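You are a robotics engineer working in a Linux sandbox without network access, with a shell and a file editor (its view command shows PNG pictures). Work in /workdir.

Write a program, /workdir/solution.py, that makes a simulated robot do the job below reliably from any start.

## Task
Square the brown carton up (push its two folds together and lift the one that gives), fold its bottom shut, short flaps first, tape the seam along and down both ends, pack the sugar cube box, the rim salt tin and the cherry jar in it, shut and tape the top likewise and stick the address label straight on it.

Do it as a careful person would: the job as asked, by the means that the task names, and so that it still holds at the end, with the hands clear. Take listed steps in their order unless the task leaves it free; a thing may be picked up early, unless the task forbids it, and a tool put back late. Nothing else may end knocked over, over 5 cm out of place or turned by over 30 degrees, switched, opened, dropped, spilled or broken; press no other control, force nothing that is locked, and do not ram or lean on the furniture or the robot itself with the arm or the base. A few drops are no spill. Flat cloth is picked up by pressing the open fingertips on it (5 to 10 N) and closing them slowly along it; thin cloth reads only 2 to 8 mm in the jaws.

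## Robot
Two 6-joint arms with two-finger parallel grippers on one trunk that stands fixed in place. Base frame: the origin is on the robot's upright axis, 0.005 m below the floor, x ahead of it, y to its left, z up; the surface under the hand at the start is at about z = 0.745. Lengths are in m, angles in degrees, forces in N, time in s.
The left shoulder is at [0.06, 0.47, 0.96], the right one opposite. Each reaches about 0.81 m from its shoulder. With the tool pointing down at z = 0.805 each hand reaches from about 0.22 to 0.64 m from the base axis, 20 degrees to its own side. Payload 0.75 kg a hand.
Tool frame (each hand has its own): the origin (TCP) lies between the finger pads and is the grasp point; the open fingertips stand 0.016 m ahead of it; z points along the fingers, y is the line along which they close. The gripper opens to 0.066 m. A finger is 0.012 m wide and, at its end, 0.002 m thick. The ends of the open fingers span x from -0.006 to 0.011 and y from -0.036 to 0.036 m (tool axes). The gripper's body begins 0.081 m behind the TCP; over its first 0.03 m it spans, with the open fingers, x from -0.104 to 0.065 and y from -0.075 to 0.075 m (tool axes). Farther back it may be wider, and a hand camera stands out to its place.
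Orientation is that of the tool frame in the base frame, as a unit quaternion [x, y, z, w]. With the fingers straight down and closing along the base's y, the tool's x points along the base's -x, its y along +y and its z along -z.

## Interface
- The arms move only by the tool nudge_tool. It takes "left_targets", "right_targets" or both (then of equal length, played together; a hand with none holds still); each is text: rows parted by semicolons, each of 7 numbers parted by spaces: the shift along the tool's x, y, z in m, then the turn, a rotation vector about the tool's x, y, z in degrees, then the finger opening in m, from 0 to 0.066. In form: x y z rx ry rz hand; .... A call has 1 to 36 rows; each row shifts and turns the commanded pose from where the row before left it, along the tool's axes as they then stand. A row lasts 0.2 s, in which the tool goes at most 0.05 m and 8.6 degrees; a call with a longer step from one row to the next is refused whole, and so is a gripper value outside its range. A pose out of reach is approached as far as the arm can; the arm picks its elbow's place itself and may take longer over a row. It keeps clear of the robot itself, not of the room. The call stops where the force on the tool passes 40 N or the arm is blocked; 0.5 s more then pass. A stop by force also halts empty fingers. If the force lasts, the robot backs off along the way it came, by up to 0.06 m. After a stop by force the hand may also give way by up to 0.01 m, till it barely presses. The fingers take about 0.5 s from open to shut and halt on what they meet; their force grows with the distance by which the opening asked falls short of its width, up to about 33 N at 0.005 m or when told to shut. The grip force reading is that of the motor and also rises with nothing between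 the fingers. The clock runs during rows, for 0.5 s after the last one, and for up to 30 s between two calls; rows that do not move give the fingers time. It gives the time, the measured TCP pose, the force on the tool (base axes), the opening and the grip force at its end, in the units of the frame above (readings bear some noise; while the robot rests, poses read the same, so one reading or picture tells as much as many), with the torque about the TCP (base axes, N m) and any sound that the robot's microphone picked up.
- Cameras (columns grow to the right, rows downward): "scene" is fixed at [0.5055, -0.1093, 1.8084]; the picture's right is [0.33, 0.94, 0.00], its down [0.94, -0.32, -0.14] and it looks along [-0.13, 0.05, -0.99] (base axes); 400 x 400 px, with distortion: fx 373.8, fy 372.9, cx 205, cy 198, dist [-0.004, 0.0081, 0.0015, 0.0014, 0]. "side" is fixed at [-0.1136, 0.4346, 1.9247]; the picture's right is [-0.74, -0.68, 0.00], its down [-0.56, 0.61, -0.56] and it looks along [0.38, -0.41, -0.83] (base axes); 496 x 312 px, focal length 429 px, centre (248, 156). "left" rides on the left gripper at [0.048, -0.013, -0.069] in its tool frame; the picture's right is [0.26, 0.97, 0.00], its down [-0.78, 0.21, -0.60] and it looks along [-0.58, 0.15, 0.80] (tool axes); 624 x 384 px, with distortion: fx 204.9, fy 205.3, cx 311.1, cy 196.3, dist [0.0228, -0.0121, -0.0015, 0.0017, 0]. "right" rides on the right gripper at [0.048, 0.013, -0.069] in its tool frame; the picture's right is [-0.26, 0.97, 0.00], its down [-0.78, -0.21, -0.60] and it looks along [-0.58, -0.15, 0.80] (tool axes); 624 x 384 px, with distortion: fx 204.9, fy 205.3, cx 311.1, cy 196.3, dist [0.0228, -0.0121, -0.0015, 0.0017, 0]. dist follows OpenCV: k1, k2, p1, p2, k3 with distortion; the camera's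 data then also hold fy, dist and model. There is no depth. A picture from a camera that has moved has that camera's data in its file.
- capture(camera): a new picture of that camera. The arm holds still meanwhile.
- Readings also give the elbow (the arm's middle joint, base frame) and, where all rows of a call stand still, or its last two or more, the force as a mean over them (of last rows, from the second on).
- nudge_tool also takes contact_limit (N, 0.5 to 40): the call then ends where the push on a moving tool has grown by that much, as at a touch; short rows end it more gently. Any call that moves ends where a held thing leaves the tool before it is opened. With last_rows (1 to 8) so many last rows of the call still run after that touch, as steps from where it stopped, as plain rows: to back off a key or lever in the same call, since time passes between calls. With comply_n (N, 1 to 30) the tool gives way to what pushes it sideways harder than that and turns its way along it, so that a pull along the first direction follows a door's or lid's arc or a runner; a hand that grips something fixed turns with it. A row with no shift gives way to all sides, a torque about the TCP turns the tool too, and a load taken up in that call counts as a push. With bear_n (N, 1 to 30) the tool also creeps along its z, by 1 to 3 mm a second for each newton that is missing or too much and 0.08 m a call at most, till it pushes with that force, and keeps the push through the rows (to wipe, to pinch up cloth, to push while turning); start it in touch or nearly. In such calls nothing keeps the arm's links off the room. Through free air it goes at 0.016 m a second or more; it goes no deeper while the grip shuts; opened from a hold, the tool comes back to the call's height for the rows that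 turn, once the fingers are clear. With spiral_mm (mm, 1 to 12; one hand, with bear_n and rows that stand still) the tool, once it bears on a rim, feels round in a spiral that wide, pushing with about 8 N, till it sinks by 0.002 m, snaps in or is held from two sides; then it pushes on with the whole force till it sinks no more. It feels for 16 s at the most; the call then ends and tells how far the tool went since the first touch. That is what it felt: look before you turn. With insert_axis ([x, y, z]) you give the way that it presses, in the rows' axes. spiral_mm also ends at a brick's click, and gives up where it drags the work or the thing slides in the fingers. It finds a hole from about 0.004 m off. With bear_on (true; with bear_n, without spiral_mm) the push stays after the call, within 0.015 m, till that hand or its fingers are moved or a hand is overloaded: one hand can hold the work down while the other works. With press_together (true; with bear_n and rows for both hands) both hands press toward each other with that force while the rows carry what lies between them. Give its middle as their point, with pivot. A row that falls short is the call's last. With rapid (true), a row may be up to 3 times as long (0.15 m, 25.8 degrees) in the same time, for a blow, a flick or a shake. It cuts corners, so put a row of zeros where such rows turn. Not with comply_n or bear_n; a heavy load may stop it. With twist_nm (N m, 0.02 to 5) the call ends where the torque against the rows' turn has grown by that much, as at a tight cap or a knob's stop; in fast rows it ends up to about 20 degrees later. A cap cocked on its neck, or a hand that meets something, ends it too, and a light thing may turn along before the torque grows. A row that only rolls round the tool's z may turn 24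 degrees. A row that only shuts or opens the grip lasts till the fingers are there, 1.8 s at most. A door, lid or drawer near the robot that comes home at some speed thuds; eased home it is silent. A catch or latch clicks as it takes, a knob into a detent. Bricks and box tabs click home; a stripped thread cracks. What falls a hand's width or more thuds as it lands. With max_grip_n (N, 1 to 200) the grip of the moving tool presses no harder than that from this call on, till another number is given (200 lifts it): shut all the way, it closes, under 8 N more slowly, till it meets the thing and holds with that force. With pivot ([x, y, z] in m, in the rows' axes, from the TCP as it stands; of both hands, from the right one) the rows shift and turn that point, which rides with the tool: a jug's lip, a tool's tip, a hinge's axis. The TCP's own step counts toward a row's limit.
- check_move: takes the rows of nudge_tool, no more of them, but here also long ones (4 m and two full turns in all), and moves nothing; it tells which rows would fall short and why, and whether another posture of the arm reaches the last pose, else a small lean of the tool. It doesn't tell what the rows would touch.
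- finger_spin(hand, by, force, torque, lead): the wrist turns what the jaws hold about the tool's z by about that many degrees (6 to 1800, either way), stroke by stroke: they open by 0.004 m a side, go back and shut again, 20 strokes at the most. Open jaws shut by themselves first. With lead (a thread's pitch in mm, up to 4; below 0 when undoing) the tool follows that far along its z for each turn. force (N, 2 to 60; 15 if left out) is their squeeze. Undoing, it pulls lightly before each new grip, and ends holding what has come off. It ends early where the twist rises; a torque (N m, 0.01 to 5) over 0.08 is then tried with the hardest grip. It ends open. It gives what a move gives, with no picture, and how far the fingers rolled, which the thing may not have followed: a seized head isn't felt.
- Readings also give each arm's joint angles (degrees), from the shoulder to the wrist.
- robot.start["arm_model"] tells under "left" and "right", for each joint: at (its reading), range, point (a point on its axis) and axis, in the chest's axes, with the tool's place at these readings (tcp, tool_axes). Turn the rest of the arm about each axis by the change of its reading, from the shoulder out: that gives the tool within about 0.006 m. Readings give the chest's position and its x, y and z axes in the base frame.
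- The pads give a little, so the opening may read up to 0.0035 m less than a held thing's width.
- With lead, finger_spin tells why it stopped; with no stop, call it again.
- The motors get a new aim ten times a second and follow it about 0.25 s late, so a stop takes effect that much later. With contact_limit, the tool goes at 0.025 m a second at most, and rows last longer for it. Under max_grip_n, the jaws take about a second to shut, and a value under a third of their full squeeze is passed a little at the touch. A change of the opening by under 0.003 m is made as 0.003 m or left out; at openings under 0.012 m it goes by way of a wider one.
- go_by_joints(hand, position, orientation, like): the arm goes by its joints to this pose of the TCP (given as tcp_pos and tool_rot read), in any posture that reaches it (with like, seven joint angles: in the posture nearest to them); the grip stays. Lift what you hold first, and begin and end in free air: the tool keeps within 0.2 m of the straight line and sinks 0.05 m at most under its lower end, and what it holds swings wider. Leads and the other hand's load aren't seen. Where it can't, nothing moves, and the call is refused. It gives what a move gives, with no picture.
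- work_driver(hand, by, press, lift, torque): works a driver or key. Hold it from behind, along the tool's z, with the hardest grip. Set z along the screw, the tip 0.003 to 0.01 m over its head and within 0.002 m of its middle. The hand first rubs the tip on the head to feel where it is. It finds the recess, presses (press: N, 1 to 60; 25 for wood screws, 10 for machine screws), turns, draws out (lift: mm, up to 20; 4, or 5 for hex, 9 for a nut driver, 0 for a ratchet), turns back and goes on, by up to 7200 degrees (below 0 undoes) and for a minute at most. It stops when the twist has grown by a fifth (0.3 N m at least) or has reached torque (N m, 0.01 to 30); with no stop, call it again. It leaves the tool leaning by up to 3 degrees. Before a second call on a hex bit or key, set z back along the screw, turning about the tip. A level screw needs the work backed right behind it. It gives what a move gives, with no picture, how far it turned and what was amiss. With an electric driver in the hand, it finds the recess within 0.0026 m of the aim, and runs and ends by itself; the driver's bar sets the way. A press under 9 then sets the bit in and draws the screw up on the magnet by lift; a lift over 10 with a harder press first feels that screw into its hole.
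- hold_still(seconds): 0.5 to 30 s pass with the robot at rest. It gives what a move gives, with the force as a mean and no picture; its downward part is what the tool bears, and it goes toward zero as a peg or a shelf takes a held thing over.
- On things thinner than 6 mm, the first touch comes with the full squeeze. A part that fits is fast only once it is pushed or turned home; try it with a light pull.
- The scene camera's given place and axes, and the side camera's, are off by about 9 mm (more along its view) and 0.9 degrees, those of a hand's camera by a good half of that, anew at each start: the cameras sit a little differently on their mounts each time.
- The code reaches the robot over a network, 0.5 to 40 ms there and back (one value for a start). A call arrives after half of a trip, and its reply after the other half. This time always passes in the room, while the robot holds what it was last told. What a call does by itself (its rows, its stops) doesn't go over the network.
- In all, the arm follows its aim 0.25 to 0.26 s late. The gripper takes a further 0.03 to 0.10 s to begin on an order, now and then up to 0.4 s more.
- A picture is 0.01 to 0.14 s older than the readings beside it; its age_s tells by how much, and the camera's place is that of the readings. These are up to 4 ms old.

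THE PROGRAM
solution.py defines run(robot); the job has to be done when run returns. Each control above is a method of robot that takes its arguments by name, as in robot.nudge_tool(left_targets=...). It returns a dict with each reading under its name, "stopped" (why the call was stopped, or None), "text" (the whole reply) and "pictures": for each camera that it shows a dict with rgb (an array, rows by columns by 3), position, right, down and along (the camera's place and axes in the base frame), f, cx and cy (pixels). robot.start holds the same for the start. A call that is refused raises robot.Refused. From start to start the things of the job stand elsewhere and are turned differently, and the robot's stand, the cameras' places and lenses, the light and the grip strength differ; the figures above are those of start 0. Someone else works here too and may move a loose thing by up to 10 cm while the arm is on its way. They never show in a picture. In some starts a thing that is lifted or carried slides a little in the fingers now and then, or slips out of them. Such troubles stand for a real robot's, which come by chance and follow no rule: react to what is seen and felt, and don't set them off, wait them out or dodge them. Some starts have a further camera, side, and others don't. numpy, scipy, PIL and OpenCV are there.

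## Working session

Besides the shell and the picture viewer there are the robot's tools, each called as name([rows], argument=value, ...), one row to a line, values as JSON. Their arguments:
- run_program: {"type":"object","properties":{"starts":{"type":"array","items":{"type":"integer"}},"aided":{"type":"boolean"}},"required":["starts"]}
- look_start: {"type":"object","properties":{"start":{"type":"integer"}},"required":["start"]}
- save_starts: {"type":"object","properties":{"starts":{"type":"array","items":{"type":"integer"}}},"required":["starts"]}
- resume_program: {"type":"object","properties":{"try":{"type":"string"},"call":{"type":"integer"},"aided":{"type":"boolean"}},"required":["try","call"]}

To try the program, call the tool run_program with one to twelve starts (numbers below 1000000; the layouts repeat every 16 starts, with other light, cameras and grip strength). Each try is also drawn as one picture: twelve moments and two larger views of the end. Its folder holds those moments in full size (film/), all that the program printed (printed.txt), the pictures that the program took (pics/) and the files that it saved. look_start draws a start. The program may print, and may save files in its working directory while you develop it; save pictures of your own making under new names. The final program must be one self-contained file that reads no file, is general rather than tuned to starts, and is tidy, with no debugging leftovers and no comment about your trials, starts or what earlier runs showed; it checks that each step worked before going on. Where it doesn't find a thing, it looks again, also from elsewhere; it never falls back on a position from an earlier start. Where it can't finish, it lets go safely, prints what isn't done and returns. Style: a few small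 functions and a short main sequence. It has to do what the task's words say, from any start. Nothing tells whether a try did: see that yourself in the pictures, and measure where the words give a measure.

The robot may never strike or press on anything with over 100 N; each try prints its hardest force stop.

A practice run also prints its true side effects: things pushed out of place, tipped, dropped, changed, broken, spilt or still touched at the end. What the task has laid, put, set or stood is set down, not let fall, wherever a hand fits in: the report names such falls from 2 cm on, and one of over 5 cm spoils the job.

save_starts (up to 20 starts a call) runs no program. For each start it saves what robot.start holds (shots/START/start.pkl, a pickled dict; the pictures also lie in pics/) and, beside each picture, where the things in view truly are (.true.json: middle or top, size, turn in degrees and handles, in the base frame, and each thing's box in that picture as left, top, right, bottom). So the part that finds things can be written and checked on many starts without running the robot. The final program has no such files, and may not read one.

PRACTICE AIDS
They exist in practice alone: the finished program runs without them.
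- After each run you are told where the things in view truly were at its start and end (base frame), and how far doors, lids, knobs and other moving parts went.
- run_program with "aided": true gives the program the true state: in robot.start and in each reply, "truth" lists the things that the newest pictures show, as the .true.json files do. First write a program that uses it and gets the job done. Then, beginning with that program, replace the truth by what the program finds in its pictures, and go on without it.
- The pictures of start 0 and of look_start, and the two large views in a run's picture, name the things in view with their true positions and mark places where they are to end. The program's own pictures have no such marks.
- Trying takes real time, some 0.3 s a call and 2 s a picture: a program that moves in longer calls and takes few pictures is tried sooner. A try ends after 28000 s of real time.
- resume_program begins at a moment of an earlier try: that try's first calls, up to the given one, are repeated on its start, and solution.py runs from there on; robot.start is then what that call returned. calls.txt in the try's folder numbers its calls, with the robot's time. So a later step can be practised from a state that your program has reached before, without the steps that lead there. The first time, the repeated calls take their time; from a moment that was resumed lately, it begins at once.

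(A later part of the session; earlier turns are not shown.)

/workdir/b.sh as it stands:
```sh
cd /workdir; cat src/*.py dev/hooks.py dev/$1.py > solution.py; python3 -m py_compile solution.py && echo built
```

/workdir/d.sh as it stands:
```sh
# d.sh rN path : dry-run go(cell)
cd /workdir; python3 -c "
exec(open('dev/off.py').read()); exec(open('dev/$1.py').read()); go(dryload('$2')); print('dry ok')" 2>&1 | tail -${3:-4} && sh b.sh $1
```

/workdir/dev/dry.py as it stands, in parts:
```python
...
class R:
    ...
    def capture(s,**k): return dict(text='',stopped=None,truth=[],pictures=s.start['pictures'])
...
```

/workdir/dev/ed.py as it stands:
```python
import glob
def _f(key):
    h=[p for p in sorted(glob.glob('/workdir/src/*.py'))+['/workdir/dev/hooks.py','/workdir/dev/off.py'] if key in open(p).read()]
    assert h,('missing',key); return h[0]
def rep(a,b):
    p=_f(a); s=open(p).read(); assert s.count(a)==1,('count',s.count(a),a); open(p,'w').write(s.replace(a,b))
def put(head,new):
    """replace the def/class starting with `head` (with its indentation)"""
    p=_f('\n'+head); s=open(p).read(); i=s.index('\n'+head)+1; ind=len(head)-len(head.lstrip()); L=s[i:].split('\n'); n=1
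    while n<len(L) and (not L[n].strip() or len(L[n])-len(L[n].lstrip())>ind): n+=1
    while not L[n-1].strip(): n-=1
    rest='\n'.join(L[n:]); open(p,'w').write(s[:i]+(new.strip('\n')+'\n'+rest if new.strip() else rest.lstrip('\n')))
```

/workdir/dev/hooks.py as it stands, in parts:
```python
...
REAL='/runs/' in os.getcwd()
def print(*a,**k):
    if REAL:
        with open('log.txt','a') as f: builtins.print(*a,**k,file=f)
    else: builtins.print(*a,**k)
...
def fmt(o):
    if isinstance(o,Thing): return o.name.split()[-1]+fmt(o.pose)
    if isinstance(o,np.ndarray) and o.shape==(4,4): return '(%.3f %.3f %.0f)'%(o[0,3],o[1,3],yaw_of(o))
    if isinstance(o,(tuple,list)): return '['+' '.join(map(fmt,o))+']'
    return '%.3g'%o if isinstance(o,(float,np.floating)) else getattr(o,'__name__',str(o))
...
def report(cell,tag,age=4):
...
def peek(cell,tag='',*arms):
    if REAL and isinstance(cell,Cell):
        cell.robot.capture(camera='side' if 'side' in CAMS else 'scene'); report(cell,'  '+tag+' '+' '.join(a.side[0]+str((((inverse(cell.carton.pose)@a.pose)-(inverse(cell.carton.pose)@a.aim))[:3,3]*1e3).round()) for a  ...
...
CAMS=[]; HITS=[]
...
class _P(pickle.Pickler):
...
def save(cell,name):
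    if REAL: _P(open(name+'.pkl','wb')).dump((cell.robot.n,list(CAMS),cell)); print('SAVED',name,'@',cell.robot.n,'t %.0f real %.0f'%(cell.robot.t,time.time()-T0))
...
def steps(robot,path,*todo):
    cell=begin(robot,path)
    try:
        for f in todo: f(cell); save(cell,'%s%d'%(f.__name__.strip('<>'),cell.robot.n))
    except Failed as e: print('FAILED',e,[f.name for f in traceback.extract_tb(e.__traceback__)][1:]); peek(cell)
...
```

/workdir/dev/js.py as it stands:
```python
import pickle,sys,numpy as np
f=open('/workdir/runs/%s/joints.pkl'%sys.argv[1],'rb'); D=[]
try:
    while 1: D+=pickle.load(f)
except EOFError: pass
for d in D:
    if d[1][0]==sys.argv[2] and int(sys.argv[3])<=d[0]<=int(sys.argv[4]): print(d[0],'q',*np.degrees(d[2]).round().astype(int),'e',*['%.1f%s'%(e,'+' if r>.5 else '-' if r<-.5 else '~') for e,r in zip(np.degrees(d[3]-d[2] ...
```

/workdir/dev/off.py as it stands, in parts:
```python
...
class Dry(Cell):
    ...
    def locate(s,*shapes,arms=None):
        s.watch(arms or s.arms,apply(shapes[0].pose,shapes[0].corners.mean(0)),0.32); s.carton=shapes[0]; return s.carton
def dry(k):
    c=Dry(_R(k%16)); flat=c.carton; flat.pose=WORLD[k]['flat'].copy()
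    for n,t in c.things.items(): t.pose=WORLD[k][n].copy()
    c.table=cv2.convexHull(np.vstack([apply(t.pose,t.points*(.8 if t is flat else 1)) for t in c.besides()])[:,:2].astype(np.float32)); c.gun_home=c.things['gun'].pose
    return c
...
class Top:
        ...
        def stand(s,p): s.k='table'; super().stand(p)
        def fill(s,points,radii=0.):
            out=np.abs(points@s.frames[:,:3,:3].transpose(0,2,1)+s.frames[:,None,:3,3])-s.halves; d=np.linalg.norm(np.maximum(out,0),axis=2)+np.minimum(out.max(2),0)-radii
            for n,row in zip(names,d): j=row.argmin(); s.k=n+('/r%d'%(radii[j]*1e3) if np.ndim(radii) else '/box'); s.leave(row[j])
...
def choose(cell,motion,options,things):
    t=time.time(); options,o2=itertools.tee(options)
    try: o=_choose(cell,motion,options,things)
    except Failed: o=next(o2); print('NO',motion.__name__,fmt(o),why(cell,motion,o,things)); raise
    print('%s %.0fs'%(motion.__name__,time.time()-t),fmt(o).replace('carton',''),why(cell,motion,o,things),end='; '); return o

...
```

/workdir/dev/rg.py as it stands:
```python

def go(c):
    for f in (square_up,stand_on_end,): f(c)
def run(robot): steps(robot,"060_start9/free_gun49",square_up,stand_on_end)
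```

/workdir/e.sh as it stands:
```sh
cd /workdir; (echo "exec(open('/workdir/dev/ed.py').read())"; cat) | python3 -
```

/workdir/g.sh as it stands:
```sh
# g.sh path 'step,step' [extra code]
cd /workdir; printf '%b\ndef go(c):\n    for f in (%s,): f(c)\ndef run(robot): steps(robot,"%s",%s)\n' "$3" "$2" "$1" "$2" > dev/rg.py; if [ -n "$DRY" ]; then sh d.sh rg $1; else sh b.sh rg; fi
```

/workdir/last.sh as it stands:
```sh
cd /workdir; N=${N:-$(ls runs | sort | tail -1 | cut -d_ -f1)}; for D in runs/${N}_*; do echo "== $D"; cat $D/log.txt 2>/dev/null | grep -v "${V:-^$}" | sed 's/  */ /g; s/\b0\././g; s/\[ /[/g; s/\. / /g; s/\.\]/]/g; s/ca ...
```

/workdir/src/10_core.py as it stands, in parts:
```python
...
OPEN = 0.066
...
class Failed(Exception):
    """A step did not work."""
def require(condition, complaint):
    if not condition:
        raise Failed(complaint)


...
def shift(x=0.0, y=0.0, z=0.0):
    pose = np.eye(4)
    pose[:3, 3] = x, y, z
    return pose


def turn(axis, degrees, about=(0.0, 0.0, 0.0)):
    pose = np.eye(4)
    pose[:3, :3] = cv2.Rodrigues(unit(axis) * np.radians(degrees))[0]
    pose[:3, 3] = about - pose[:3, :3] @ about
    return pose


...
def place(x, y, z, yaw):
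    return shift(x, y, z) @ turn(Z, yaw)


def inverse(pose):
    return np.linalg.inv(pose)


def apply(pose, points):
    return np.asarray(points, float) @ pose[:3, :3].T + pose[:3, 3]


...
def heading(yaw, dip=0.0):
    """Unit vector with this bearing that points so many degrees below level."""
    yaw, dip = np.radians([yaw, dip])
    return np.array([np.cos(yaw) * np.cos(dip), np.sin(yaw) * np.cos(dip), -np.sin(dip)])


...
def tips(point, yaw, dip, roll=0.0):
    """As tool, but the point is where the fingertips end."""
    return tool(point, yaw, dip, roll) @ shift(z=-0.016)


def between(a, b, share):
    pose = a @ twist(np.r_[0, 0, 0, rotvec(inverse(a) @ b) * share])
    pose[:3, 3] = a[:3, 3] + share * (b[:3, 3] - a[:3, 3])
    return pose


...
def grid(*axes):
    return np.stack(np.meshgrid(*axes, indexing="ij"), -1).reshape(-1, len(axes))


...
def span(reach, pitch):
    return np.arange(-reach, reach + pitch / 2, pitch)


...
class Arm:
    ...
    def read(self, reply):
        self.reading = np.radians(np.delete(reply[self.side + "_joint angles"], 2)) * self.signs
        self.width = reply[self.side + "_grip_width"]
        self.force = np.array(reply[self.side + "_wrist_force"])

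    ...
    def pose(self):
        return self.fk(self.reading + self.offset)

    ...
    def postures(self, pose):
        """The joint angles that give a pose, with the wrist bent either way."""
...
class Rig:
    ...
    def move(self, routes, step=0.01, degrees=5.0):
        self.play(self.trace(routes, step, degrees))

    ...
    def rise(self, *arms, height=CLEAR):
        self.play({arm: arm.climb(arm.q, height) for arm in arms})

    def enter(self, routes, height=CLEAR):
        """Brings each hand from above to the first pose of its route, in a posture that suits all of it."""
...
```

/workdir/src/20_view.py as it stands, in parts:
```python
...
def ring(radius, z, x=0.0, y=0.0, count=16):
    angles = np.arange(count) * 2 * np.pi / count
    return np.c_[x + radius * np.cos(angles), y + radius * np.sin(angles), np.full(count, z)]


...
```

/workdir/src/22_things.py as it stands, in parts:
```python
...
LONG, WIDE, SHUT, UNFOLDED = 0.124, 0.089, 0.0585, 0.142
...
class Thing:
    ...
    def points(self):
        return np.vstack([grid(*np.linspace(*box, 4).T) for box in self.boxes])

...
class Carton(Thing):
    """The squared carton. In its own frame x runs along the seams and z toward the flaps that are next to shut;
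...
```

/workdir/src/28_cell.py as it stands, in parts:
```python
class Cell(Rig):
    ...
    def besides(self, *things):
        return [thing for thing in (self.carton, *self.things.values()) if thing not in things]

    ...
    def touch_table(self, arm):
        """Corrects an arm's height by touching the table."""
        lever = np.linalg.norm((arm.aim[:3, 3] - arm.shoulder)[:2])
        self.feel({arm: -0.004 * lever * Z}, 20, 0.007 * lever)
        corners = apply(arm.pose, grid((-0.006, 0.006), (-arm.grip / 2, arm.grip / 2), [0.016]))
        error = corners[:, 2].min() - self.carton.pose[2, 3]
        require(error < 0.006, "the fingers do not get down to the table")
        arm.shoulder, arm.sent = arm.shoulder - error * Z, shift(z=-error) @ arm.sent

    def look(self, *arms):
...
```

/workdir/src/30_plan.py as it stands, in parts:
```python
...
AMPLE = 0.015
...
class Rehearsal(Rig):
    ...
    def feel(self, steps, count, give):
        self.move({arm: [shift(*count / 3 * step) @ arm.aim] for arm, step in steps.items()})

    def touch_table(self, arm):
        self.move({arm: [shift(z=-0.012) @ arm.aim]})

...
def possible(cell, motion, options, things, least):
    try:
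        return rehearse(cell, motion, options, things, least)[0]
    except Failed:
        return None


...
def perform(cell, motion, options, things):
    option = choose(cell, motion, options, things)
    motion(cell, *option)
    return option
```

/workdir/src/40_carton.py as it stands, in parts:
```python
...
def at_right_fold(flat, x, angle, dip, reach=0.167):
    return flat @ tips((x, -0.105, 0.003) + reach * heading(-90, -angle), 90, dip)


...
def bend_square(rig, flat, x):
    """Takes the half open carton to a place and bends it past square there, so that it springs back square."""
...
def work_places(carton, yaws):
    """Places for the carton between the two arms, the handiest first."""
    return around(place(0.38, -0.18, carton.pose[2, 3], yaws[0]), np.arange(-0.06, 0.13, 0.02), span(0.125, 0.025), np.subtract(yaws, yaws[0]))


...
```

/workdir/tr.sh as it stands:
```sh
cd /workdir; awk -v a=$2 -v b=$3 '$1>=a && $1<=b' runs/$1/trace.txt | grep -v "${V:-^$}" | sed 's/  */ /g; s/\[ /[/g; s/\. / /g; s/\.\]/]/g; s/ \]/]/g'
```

```bash
cd /workdir && sh e.sh <<'E'
put("def at_left_fold(",'''
def at_left_fold(flat, dip, z, lean=0):
    return flat @ shift(0, 0.125, z) @ turn(Y, -lean) @ tips((0, 0, 0), -90, dip)


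def at_left_wall(flat, angle, height, dip):
    return flat @ tips((0, 0.119, 0.0035) + height * heading(-90, -angle) + 0.007 * heading(90, angle - 90), -90, dip)
''')
put("def at_right_fold(",'''
def astride_fold(flat, angle, inward=0.0):
    """The open hand with one finger against the right fold and the other over the top wall, when the fold is open by an angle."""
    cos, sin = np.cos(np.radians(angle)), np.sin(np.radians(angle))
    y = -0.12 - (0.17 - inward) * cos + min(0.002 - 0.0035 * sin, (0.01 * cos - 0.0035) / sin)
    return flat @ tips((0, y, max((0.17 - inward) * sin - 0.006, 0.003)), 90, 78, 90) @ shift(y=-OPEN / 2)
''')
put("def meet_folds(",'''
def meet_folds(rig, flat, gap, dip=77, lean=0):
    """Sets the left fingers down at a gap from the flat carton's left fold and pushes it there. Gives its new pose."""
    left, right = rig.arms
    left.grip, right.grip = 0.03 - 0.0008 * lean, OPEN
    stops = [at_left_fold(flat @ shift(y=gap), dip, z, lean) for z in (0.03, 0.012, 0)]
    meets = [astride_fold(flat @ shift(0, y, z), 2) for y, z in ((-0.014, 0.025), (-0.014, 0.006), (-0.014, 0), (gap, 0))]
    rig.enter({left: stops, right: meets})
    rig.move({left: stops[1:2], right: [meets[1] @ turn(X, 5, (0, OPEN / 2, 0.016))]}, step=0.007)
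    for arm in rig.arms:
        rig.touch_table(arm)
    rig.move({right: meets[2:]}, step=0.007)
    return flat @ shift(y=gap)
''')
put("def slide_flat(",'''
def slide_flat(rig, flat, end, gap, lean, dip, x):
    """Slides the flat carton over the table, held lightly by its folds."""
    left, right = rig.arms
    rig.fill(apply(flat.pose @ shift(y=gap - 0.009 - AMPLE), flat.points[flat.points[:, 1] > 0]))
    start, end = meet_folds(rig, flat.pose @ shift(x), gap, dip, lean), end @ shift(x)
    rig.feel({right: 0.002 * start[:3, 1]}, 12, 0.004)
    rig.move({left: [at_left_fold(end, 77, 0)], right: [end @ inverse(start) @ right.aim]}, step=0.005, degrees=2)
    rig.move({right: [astride_fold(end, 4, -0.015)]}, step=0.006)
''')
put("def lift_fold(",'''
def lift_fold(rig, flat, squeeze):
    """Pushes the flat carton's folds together and lifts the right one as it gives."""
    left, right = rig.arms
    spans = []
    for stages in ([(2, 0.012)], [(8, squeeze), (14, squeeze), (22, 0.014), (32, 0.009)]):
        rig.move({right: [astride_fold(flat, *stage) for stage in stages]}, step=0.004)
        spans.append(np.linalg.norm(apply(left.pose, (0, 0, 0.016)) - apply(right.pose, (0, OPEN / 2, 0.008))))
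    peek(rig, "gave %.4f" % (spans[0] - spans[1]), *rig.arms)
    if spans[1] > spans[0] - 0.005:
        rig.move({right: [astride_fold(flat, 3, inward) for inward in (0.008, -0.015)]}, step=0.006)
        raise Failed("the fold did not give")


def bend_past_square(rig, flat, start, end):
    """Leans the carton's walls over from one angle to another, and lets them spring back."""
    rig.fill(apply(flat @ shift(y=0.119) @ turn(X, 180 - end), grid(span(UNFOLDED, 0.035), np.arange(0.02, 0.171, 0.025), [0])))
    rig.move({rig.right: [astride_fold(flat, angle) for angle in (*np.linspace(start, end, 8), end, end)]}, step=0.008)
    peek(rig, "bent", rig.right)
    rig.move({rig.right: [astride_fold(flat @ shift(z=0.0004 * (end - angle)), angle) for angle in np.linspace(end, 85, 6)]}, step=0.008)
''')
put("def bend_square(",'''
def open_flat(rig, flat, x, away, squeeze=0.022):
    """Opens the flat carton into a square tube, which slides `away` to the right meanwhile. Gives the tube's pose."""
    left, right = rig.arms
    flat = meet_folds(rig, flat @ shift(x), 0.009)
    end = flat @ shift(y=-away)
    rig.fill(apply(flat @ shift(-x), grid((-UNFOLDED, UNFOLDED), np.linspace(-0.25, 0.05, 7), (0.01, 0.06, 0.11))))
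    rig.stand(apply(end @ shift(-x), ring(0.07, 0, count=4)))
    lift_fold(rig, flat, squeeze)
    rig.move({right: [astride_fold(flat, angle, inward) for angle, inward in ((42, 0.005), (52, 0.002))]}, step=0.006)
    stages = [(between(flat, end, share), 52 + 60 * share, share) for share in np.linspace(0.1, 1, 10)]
    rig.move({left: [at_left_wall(pose, angle, 0.004 + 0.05 * share ** 2, 75 - 55 * share) for pose, angle, share in stages],
              right: [astride_fold(pose, angle) for pose, angle, _ in stages]}, step=0.007, degrees=3)
    peek(rig, "raised", *rig.arms)
    rig.move({left: [left.aim @ shift(z=-0.02), end @ tips((0, 0.27, 0.2), -90, 40)]}, step=0.02)
    rig.rise(left)
    bend_past_square(rig, end, 112, 150)
    return end @ shift(-x) @ turn(Z, -90)
''')
put("def lay_out(",'''
def lay_out(cell):
    """Brings the flat carton to where both hands have room to open it. Gives the way to open it there."""
    flat, aways = cell.carton, (0.06, 0.09, 0.12, 0.15)
    for _ in range(4):
        cell.locate(flat)
        way = possible(cell, open_flat, itertools.product([flat.pose], (0, -0.025, 0.025), aways), cell.besides(flat), 0.006)
        if way:
            return way
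        end, *_ = choose(cell, open_flat, itertools.product(work_places(flat, (5, 15, -5)), [0], aways[1:3]), cell.besides(flat))
        holds = itertools.product([flat], [end], (0.009, 0.035, 0.06, 0.09), (0, 15, 28), (77, 98), (0, -0.035, 0.035))
        perform(cell, slide_flat, holds, cell.besides(flat))
        flat.pose = end
    raise Failed("the flat carton does not slide")
''')
put("def square_up(",'''
def square_up(cell):
    """Opens the flat carton into a tube that lies on its side."""
    flat = cell.carton
    tube = cell.locate(Carton(open_flat(cell, *lay_out(cell)), 90, UNFOLDED, UNFOLDED), flat)
    require(tube is not flat and abs(tube.skew) < 15, "the carton did not open")
''')
rep("_choose=choose\n","_possible=possible\ndef possible(*a): o=_possible(*a); print(' possible',a[1].__name__,fmt(o),end=';'); return o\n_choose=choose\n")
E
python3 - <<'E'
exec(open('/workdir/dev/off.py').read())
for T in (astride_fold(np.eye(4),2),astride_fold(np.eye(4),2)@turn(X,5,(0,OPEN/2,.016)),astride_fold(np.eye(4),150)): print(apply(T,[(0,.033,.016),(0,-.033,.016)]).ravel())
E
DRY=1 sh g.sh 060_start9/free_gun49 'square_up,stand_on_end'
```

```text
[ 0.    -0.288  0.003  0.    -0.353 -0.011]
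[ 0.    -0.288  0.003  0.    -0.354 -0.005]
[ 0.     0.003  0.079  0.    -0.062  0.065]
  File "/workdir/src/10_core.py", line 23, in require
    raise Failed(complaint)
Failed: there is no room to slide flat
 possible open_flat None;open_flat 5s [(0.360 -0.205 -5) 0 0.12] gun/r14=8 base/box=11; NO slide_flat [carton(0.251 -0.171 -1) (0.360 -0.205 -5) 0.009 0 77 0] base/r15=-12 joint=5 gun/r14=9
built
```

```bash
cd /workdir && sh e.sh <<'E'
rep("90, 78, 90) @ shift(y=-OPEN / 2)","90, 78, 90) @ shift(y=OPEN / 2)")
rep("right: [meets[1] @ turn(X, 5, (0, OPEN / 2, 0.016))]}","right: meets[1:2]}")
rep("(0, OPEN / 2, 0.008)","(0, -OPEN / 2, 0.008)")
E
python3 - <<'E'
exec(open('/workdir/dev/off.py').read())
c=dry(9)
T=astride_fold(place(.38,-.18,.74,5),2); print(T[:3,0],np.degrees(c.right.postures(T)),np.degrees(c.right.postures(T@turn(Z,180))))
E
DRY=1 sh g.sh 060_start9/free_gun49 'square_up,stand_on_end'
```

```text
[-0.996 -0.087 -0.   ] [[  -1.545   24.282  121.484   19.923   37.312  -22.771]
 [  -1.545   24.282  121.484 -160.077  -37.312  157.229]] [[  -1.545   24.282  121.484   19.923   37.312  157.229]
 [  -1.545   24.282  121.484 -160.077  -37.312  -22.771]]
 possible open_flat None;open_flat 0s [(0.360 -0.205 5) 0 0.12] ; slide_flat 1s [(0.251 -0.171 -1) (0.360 -0.205 5) 0.009 0 77 0.035] joint=5;  possible open_flat [(0.360 -0.205 5) 0 0.12];roll_over 0s [(0.370 -0.316 -85) (0.380 -0.180 -82) -0.012 0.05 [0 0] 0.02] ; dry ok
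built
```

resume_program(try="060_start9", call=49, aided=true)

```text
start 9: the program ran to its end; ended at 123 s after 43 calls; force stops 1, the hardest at 40 N; side effects: gift carton is still touched; gift carton right is still touched; picture: runs/066_start9/film.png
truly, at the start (base frame, m): brown carton middle [0.25, -0.17, 0.741], turned -92.0 degrees; sugar cube box middle [0.351, 0.035, 0.756], turned -36.0 degrees; brown carton inside top [0.201, -0.169, 0.828], turned -92.0 degrees; rim salt tin middle [0.323, 0.247, 0.756], turned 69.0 degrees; cherry jar middle [0.349, 0.159, 0.769], turned 45.0 degrees; address label middle [0.489, 0.055, 0.814], turned -91.0 degrees; label feeder middle [0.515, 0.055, 0.777], turned -91.0 degrees; brown carton left top flap middle [0.346, -0.138, 0.748], turned to 0.0 degrees (shut 90.0, open 0.0); brown carton left wall middle [0.251, -0.135, 0.748], turned to 2.0 degrees (shut 90.0, open 0.0); brown carton front top flap middle [0.349, -0.173, 0.741], turned to 0.0 degrees (shut 90.0, open 0.0); brown carton left bottom flap middle [0.156, -0.133, 0.748], turned to 0.0 degrees (shut 90.0, open 0.0); brown carton back top flap middle [0.344, -0.343, 0.751], turned to 0.0 degrees (shut 90.0, open 0.0); brown carton back wall middle [0.245, -0.34, 0.751], turned to 178.0 degrees (shut 90.0, open 0.0); brown carton front bottom flap middle [0.151, -0.168, 0.741], turned to 0.0 degrees (shut 90.0, open 0.0); brown carton back bottom flap middle [0.147, -0.337, 0.751], turned to 0.0 degrees (shut 90.0, open 0.0)
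truly, at the end (base frame, m): brown carton middle [0.256, -0.158, 0.742], turned -89.0 degrees; sugar cube box middle [0.351, 0.035, 0.756], turned -36.0 degrees; brown carton inside top [0.206, -0.16, 0.829], turned -89.0 degrees; rim salt tin middle [0.323, 0.247, 0.756], turned 69.0 degrees; cherry jar middle [0.349, 0.159, 0.769], turned 45.0 degrees; address label middle [0.489, 0.055, 0.814], turned -91.0 degrees; brown carton back wall middle [0.259, -0.328, 0.75], turned to 178.0 degrees (shut 90.0, open 0.0); brown carton left top flap middle [0.35, -0.122, 0.75], turned to 0.0 degrees (shut 90.0, open 0.0); brown carton left wall middle [0.255, -0.123, 0.75], turned to 2.0 degrees (shut 90.0, open 0.0); brown carton back top flap middle [0.358, -0.327, 0.75], turned to 0.0 degrees (shut 90.0, open 0.0); brown carton front top flap middle [0.355, -0.157, 0.742], turned to 0.0 degrees (shut 90.0, open 0.0); brown carton back bottom flap middle [0.16, -0.33, 0.75], turned to 0.0 degrees (shut 90.0, open 0.0); brown carton left bottom flap middle [0.16, -0.125, 0.75], turned to 0.0 degrees (shut 90.0, open 0.0); brown carton front bottom flap middle [0.157, -0.16, 0.742], turned to 0.0 degrees (shut 90.0, open 0.0); label feeder middle [0.515, 0.055, 0.777], turned -91.0 degrees; red tape gun middle [0.419, -0.632, 0.768], turned -11.0 degrees
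truly, parts that move: brown carton left top flap turns from 90 (shut) to 0 (open) degrees: 0 at the start, 0 to 0 on the way, 0 at the end; brown carton left wall turns from 90 (shut) to 0 (open) degrees: 2 at the start, 2 to 2 on the way, 2 at the end; brown carton front top flap turns from 90 (shut) to 0 (open) degrees: 0 at the start, 0 to 0 on the way, 0 at the end; brown carton left bottom flap turns from 90 (shut) to 0 (open) degrees: 0 at the start, 0 to 0 on the way, 0 at the end; brown carton back top flap turns from 90 (shut) to 0 (open) degrees: 0 at the start, 0 to 0 on the way, 0 at the end; brown carton back wall turns from 90 (shut) to 0 (open) degrees: 178 at the start, 178 to 178 on the way, 178 at the end; brown carton front bottom flap turns from 90 (shut) to 0 (open) degrees: 0 at the start, 0 to 0 on the way, 0 at the end; brown carton back bottom flap turns from 90 (shut) to 0 (open) degrees: 0 at the start, 0 to 0 on the way, 0 at the end
```

```bash
cd /workdir && sh last.sh
```

```text
== runs/066_start9
#58 LOC (.250 -.170 -1) moved (-.001 .001 0) skew 0 hits [159] err [-  1] yaw -.8 th 2 fl 0 ? 0 0 | 0 0 0 0
 possible open_flat None; plan open_flat 0s room 15 [(.360 -.205 5) 0 .12]
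 plan slide_flat 1s room 6 [(.250 -.170 -1) (.360 -.205 5) .009 0 77 .035]
 touch l 1.8 touch r .2 #89 nudge_tool stopped in row 5 (left hand): the force on the tool passed its limit at 40 N (the readings are from after the stop); the commanded pose is now the measured one 
FAILED a move was cut short ['square_up', 'lay_out', 'perform', 'slide_flat', 'move', 'play', 'play']
#92 err [5 12 2] yaw 2.2 th 2 fl 0 ? 0 0 | 0 ? 0 0
```

```bash
cd /workdir && sh tr.sh 066_start9 62 92 | sed -n '1,2p;8,11p;17,40p'; python3 dev/js.py 066_start9 l 68 92
```

```text
62 enter l[290 -36 784] e[1.9 -2.1 0.3] f[-10 18 2] w30.0 r[283 -444 789] e[3.3 -0.1 0.2] f[-9 2 3] w65.9
63 meet_folds l[290 -36 768] e[1.3 -2.7 1.9] f[2 -6 4] w30.0 r[277 -445 769] e[-2.6 -0.5 -0.8] f[3 -1 7] w65.9
69 feel l[290 -37 757] e[1.8 -3.1 4.5] f[-2 6 7] w30.0
70 feel l[290 -37 757] e[1.8 -3.1 6.7] f[-8 15 10] w30.0
71 feel r[277 -445 767] e[-2.8 -0.5 -1.5] f[3 -1 7] w65.9
72 feel r[277 -445 766] e[-3 -0.6 -2.1] f[3 -2 8] w65.9
78 feel r[277 -444 761] e[-3.1 -0.1 -1.8] f[1 -1 11] w65.9
79 feel r[277 -444 761] e[-3.1 -0.1 -0.9] f[-1 -2 12] w65.9
80 feel r[277 -444 761] e[-2.8 -0.2 -0] f[-1 -2 17] w65.9
81 meet_folds r[280 -424 764] e[-0.5 -2.7 -0.1] f[-2 -8 -3] w65.9
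82 feel r[281 -423 764] e[0.4 -4 0.1] f[-3 -9 -2] w65.9
83 feel r[281 -422 764] e[0.9 -5 0.2] f[-4 -11 -4] w65.9
84 feel r[283 -421 764] e[3.1 -5.9 0.5] f[-4 -13 2] w65.9
85 feel r[285 -419 765] e[4.5 -6.1 0.9] f[-4 -16 0] w65.9
86 feel r[286 -418 765] e[5.3 -6.7 0.8] f[-7 -19 4] w66.2
87 feel r[287 -417 764] e[7 -7.8 0.2] f[-7 -21 8] w66.2
88 feel r[287 -416 764] e[6.4 -8.5 0.1] f[-10 -22 5] w66.2
91 slide_flat l[307 -30 756] e[0.2 -0.3 1] f[-6 11 1] w30.0 r[297 -418 761] e[0 0 0] f[0 0 0] w65.9
68 q -62 48 76 -13 46 38 e 0.0+ -0.1+ -0.3~ -0.2- -0.4- 0.3+
69 q -62 48 76 -13 46 38 e 0.0+ -0.3+ -0.3~ -0.1- -0.2- 0.2+
70 q -62 48 76 -13 45 38 e 0.0+ -0.6+ -0.3- -0.1- 0.0- 0.1+
91 q -60 49 73 -12 48 39 e 0.0~ -0.1~ 0.0~ 0.0~ 0.0~ 0.0~
```

```bash
cd /workdir && sh e.sh <<'E'
rep("        arm.shoulder, arm.sent = arm.shoulder - error * Z, shift(z=-error) @ arm.sent\n","        arm.shoulder, arm.sent, arm.goal = arm.shoulder - error * Z, shift(z=-error) @ arm.sent, arm.reading\n")
rep("(-0.014, 0), (gap, 0))]","(-0.014, 0), (gap - 0.009, 0))]")
rep("""    rig.feel({right: 0.002 * start[:3, 1]}, 12, 0.004)
    rig.move({left: [at_left_fold(end, 77, 0)], right: [end @ inverse(start) @ right.aim]}, step=0.005, degrees=2)
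""","""    rig.feel({left: -0.001 * start[:3, 1], right: 0.001 * start[:3, 1]}, 14, 0.003)
    start = start @ shift(y=(inverse(start) @ (left.aim - at_left_fold(start, dip, 0, lean)))[1, 3])
    rig.move({left: [at_left_fold(end, 77, 0.0015)], right: [end @ inverse(start) @ right.aim]}, step=0.005, degrees=2)
""")
rep('''left fold and pushes it there. Gives its new pose."""''','''left fold and pushes it nearly there.

    Gives the pose in which it would touch them."""''')
E
DRY=1 sh g.sh 060_start9/free_gun49 'square_up,stand_on_end'
```

```text
 possible open_flat None;open_flat 0s [(0.360 -0.205 5) 0 0.12] ; slide_flat 1s [(0.251 -0.171 -1) (0.360 -0.205 5) 0.009 0 77 0.035] joint=6;  possible open_flat [(0.360 -0.205 5) 0 0.12];roll_over 0s [(0.370 -0.316 -85) (0.380 -0.180 -82) -0.012 0.05 [0 0] 0.02] ; dry ok
built
```

resume_program(try="060_start9", call=49, aided=true)

```text
start 9: the program ran to its end; ended at 172 s after 70 calls; force stops 0; side effects: gift carton is still touched; picture: runs/067_start9/film.png
truly, at the start (base frame, m): brown carton middle [0.25, -0.17, 0.741], turned -92.0 degrees; sugar cube box middle [0.351, 0.035, 0.756], turned -36.0 degrees; brown carton inside top [0.201, -0.169, 0.828], turned -92.0 degrees; rim salt tin middle [0.323, 0.247, 0.756], turned 69.0 degrees; cherry jar middle [0.349, 0.159, 0.769], turned 45.0 degrees; address label middle [0.489, 0.055, 0.814], turned -91.0 degrees; label feeder middle [0.515, 0.055, 0.777], turned -91.0 degrees; brown carton left top flap middle [0.346, -0.138, 0.748], turned to 0.0 degrees (shut 90.0, open 0.0); brown carton left wall middle [0.251, -0.135, 0.748], turned to 2.0 degrees (shut 90.0, open 0.0); brown carton front top flap middle [0.349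, -0.173, 0.741], turned to 0.0 degrees (shut 90.0, open 0.0); brown carton left bottom flap middle [0.156, -0.133, 0.748], turned to 0.0 degrees (shut 90.0, open 0.0); brown carton back top flap middle [0.344, -0.343, 0.751], turned to 0.0 degrees (shut 90.0, open 0.0); brown carton back wall middle [0.245, -0.34, 0.751], turned to 178.0 degrees (shut 90.0, open 0.0); brown carton front bottom flap middle [0.151, -0.168, 0.741], turned to 0.0 degrees (shut 90.0, open 0.0); brown carton back bottom flap middle [0.147, -0.337, 0.751], turned to 0.0 degrees (shut 90.0, open 0.0)
truly, at the end (base frame, m): brown carton middle [0.358, -0.195, 0.741], turned -84.0 degrees; sugar cube box middle [0.351, 0.035, 0.756], turned -36.0 degrees; brown carton inside top [0.309, -0.2, 0.828], turned -84.0 degrees; rim salt tin middle [0.323, 0.247, 0.756], turned 69.0 degrees; cherry jar middle [0.349, 0.159, 0.769], turned 45.0 degrees; address label middle [0.489, 0.055, 0.814], turned -91.0 degrees; brown carton left wall middle [0.355, -0.16, 0.748], turned to 2.0 degrees (shut 90.0, open 0.0); brown carton back wall middle [0.374, -0.365, 0.751], turned to 178.0 degrees (shut 90.0, open 0.0); brown carton left top flap middle [0.449, -0.151, 0.748], turned to 0.0 degrees (shut 90.0, open 0.0); brown carton left bottom flap middle [0.26, -0.17, 0.748], turned to 0.0 degrees (shut 90.0, open 0.0); brown carton back top flap middle [0.473, -0.355, 0.751], turned to 0.0 degrees (shut 90.0, open 0.0); brown carton back bottom flap middle [0.276, -0.374, 0.751], turned to 0.0 degrees (shut 90.0, open 0.0); brown carton front top flap middle [0.456, -0.186, 0.741], turned to 0.0 degrees (shut 90.0, open 0.0); brown carton front bottom flap middle [0.26, -0.205, 0.741], turned to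 0.0 degrees (shut 90.0, open 0.0); red tape gun middle [0.419, -0.632, 0.768], turned -11.0 degrees; label feeder middle [0.515, 0.055, 0.777], turned -91.0 degrees
truly, parts that move: brown carton left top flap turns from 90 (shut) to 0 (open) degrees: 0 at the start, 0 to 0 on the way, 0 at the end; brown carton left wall turns from 90 (shut) to 0 (open) degrees: 2 at the start, 2 to 2 on the way, 2 at the end; brown carton front top flap turns from 90 (shut) to 0 (open) degrees: 0 at the start, 0 to 0 on the way, 0 at the end; brown carton left bottom flap turns from 90 (shut) to 0 (open) degrees: 0 at the start, 0 to 0 on the way, 0 at the end; brown carton back top flap turns from 90 (shut) to 0 (open) degrees: 0 at the start, 0 to 0 on the way, 0 at the end; brown carton back wall turns from 90 (shut) to 0 (open) degrees: 178 at the start, 178 to 178 on the way, 178 at the end; brown carton front bottom flap turns from 90 (shut) to 0 (open) degrees: 0 at the start, 0 to 0 on the way, 0 at the end; brown carton back bottom flap turns from 90 (shut) to 0 (open) degrees: 0 at the start, 0 to 0 on the way, 0 at the end
```

```bash
cd /workdir && sh last.sh
```

```text
== runs/067_start9
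#58 LOC (.251 -.171 -1) moved (.000 .000 -0) skew 0 hits [158] err [-1 1 1] yaw -.7 th 2 fl 0 ? 0 0 | 0 0 0 0
 possible open_flat None; plan open_flat 0s room 15 [(.360 -.205 5) 0 .12]
 plan slide_flat 1s room 6 [(.251 -.171 -1) (.360 -.205 5) .009 0 77 .035]
 touch l 2.1 touch r -.0#96 LOC (.360 -.204 5) moved (-.000 .001 0) skew 0 hits [222] err [-2 - 1] yaw -.3 th 2 fl 0 ? 0 0 | 0 ? 0 0
 possible open_flat [(.360 -.204 5) 0 .12]; touch l .3 touch r -.0#117 gave -.0018 l[11 4 -1] r[6 -18 4] err [ 17 25] yaw .7 th 2 fl 0 0 0 0 | 0 ? 0 0
FAILED the fold did not give ['square_up', 'open_flat', 'lift_fold']
#119 err [-1 10 1] yaw .7 th 2 fl 0 ? 0 0 | 0 ? 0 0
```

```bash
cd /workdir && sh e.sh <<'E'
rep("[1:]); peek(cell)\n","[1:]); peek(cell); save(cell,'fail')\n")
rep("    finally: report(cell,'LOC","    finally: save(cell,'loc%d'%cell.robot.n,0); report(cell,'LOC")
rep("def save(cell,name):\n    if REAL: _P(open(name+'.pkl','wb')).dump((cell.robot.n,list(CAMS),cell)); print(","def save(cell,name,say=1):\n    if REAL: _P(open(name+'.pkl','wb')).dump((cell.robot.n,list(CAMS),cell))\n    if REAL and say: print(")
E
cat > dev/r2.py <<'E'
def go(cell):
    L,R=cell.arms; cell.rise(L,R); F=cell.locate(cell.carton).pose
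    def th():
        if not REAL: return ''
        cell.robot.capture(camera='right'); T=cell.robot.T; t=T['brown carton back wall']
        return '%d/%.0f(%.0f)'%(180-t['now'],(t['centre'][2]-F[2,3])*1e3,sum(s*(a.aim-a.pose)[:3,3]@F[:3,1]*1e3 for a,s in((L,-1),(R,1))))
    F=meet_folds(cell,F,.009)
    for phi,ramp in ((0,0),(30,0),(55,0),(75,0),(90,0),(90,12),(60,12),(105,12),(0,0)):
        def r(y,z): return F@shift(0,-.287+y-.0067*np.sin(np.radians(phi)),z)@turn(X,ramp)@turn(Z,-phi)@tips((0,0,0),90,78,90)@shift(y=OPEN/2)
        try:
            o=[]; cell.move({R:[r(-.015,.012),r(-.015,.004),r(0,.004)]},step=.005)
            cell.move({R:[r(.012,.004),r(.014,.02)]},step=.004); o.append(th())
            for s in (.021,.028):
                if o[-1].startswith('2/'): cell.move({R:[r(s,.02)]},step=.004); o.append(th())
            cell.move({R:[r(.012,.007),r(-.015,.007)]},step=.005)
        except Failed as e: o.append(str(e)); cell.move({R:[r(-.02,.02)]})
        print('   R',phi,ramp,*o)
def run(robot): steps(robot,'064_start9/go221',go)
E
sh d.sh r2 064_start9/go221 20 | grep -v "^   R[0-9 ]*$"
```

```text
dry ok
built
```

resume_program(try="064_start9", call=221, aided=true)

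```text
start 9: the program ran to its end; ended at 454 s after 89 calls; force stops 0; side effects: gift carton is still touched; picture: runs/068_start9/film.png
truly, at the start (base frame, m): brown carton middle [0.25, -0.17, 0.741], turned -92.0 degrees; sugar cube box middle [0.351, 0.035, 0.756], turned -36.0 degrees; brown carton inside top [0.201, -0.169, 0.828], turned -92.0 degrees; rim salt tin middle [0.323, 0.247, 0.756], turned 69.0 degrees; cherry jar middle [0.349, 0.159, 0.769], turned 45.0 degrees; address label middle [0.489, 0.055, 0.814], turned -91.0 degrees; label feeder middle [0.515, 0.055, 0.777], turned -91.0 degrees; brown carton left top flap middle [0.346, -0.138, 0.748], turned to 0.0 degrees (shut 90.0, open 0.0); brown carton left wall middle [0.251, -0.135, 0.748], turned to 2.0 degrees (shut 90.0, open 0.0); brown carton front top flap middle [0.349, -0.173, 0.741], turned to 0.0 degrees (shut 90.0, open 0.0); brown carton left bottom flap middle [0.156, -0.133, 0.748], turned to 0.0 degrees (shut 90.0, open 0.0); brown carton back top flap middle [0.344, -0.343, 0.751], turned to 0.0 degrees (shut 90.0, open 0.0); brown carton back wall middle [0.245, -0.34, 0.751], turned to 178.0 degrees (shut 90.0, open 0.0); brown carton front bottom flap middle [0.151, -0.168, 0.741], turned to 0.0 degrees (shut 90.0, open 0.0); brown carton back bottom flap middle [0.147, -0.337, 0.751], turned to 0.0 degrees (shut 90.0, open 0.0)
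truly, at the end (base frame, m): brown carton middle [0.357, -0.163, 0.741], turned -72.0 degrees; sugar cube box middle [0.351, 0.035, 0.756], turned -36.0 degrees; brown carton inside top [0.31, -0.178, 0.828], turned -72.0 degrees; rim salt tin middle [0.323, 0.247, 0.756], turned 69.0 degrees; cherry jar middle [0.349, 0.159, 0.769], turned 45.0 degrees; address label middle [0.489, 0.055, 0.814], turned -91.0 degrees; brown carton left wall middle [0.346, -0.129, 0.748], turned to 2.0 degrees (shut 90.0, open 0.0); brown carton back wall middle [0.41, -0.324, 0.751], turned to 178.0 degrees (shut 90.0, open 0.0); brown carton right top flap middle [0.511, -0.328, 0.744], turned to -0.0 degrees (shut 90.0, open 0.0); brown carton left bottom flap middle [0.256, -0.159, 0.748], turned to -0.0 degrees (shut 90.0, open 0.0); brown carton left top flap middle [0.436, -0.1, 0.748], turned to 0.0 degrees (shut 90.0, open 0.0); brown carton back bottom flap middle [0.316, -0.355, 0.751], turned to 0.1 degrees (shut 90.0, open 0.0); brown carton back top flap middle [0.504, -0.293, 0.751], turned to -0.4 degrees (shut 90.0, open 0.0); brown carton front bottom flap middle [0.263, -0.193, 0.741], turned to 0.3 degrees (shut 90.0, open 0.0); brown carton front top flap middle [0.451, -0.132, 0.741], turned to 0.2 degrees (shut 90.0, open 0.0); red tape gun middle [0.418, -0.643, 0.768], turned -15.0 degrees
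truly, parts that move: brown carton left top flap turns from 90 (shut) to 0 (open) degrees: 0 at the start, 0 to 0 on the way, 0 at the end; brown carton left wall turns from 90 (shut) to 0 (open) degrees: 2 at the start, 2 to 9.1 on the way, 2 at the end; brown carton front top flap turns from 90 (shut) to 0 (open) degrees: 0 at the start, 0 to 0.2 on the way, 0.2 at the end; brown carton left bottom flap turns from 90 (shut) to 0 (open) degrees: 0 at the start, -0.1 to 0 on the way, -0 at the end; brown carton back top flap turns from 90 (shut) to 0 (open) degrees: 0 at the start, -0.4 to 0.1 on the way, -0.4 at the end; brown carton back wall turns from 90 (shut) to 0 (open) degrees: 178 at the start, 170.9 to 178 on the way, 178 at the end; brown carton front bottom flap turns from 90 (shut) to 0 (open) degrees: 0 at the start, 0 to 0.4 on the way, 0.3 at the end; brown carton back bottom flap turns from 90 (shut) to 0 (open) degrees: 0 at the start, 0 to 0.1 on the way, 0.1 at the end
```

```bash
cd /workdir && sh last.sh
```

```text
== runs/068_start9
#231 LOC (.354 -.173 18) moved (.011 .010 0) skew 0 hits [231] err [-2 -1 1] yaw -.2 th 2 fl 0 0 0 0 | 0 0 0 0
 touch l -.6 touch r -.2 R 0 0 2/25(15) 2/25(21) 2/27(27)
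 R 30 0 2/24(15) 2/25(22) 2/26(29)
 R 55 0 2/25(16) 8/32(22)
 R 75 0 8/30(16)
 R 90 0 8/31(17)
 R 90 12 2/25(16) 2/27(23) 9/34(28)
 R 60 12 2/25(15) 2/26(21) 2/27(28)
 R 105 12 2/26(17) 8/33(23)
 R 0 0 2/25(14) 2/26(21) 2/27(27)
SAVED go310 @ 310 t 454 real 405
```

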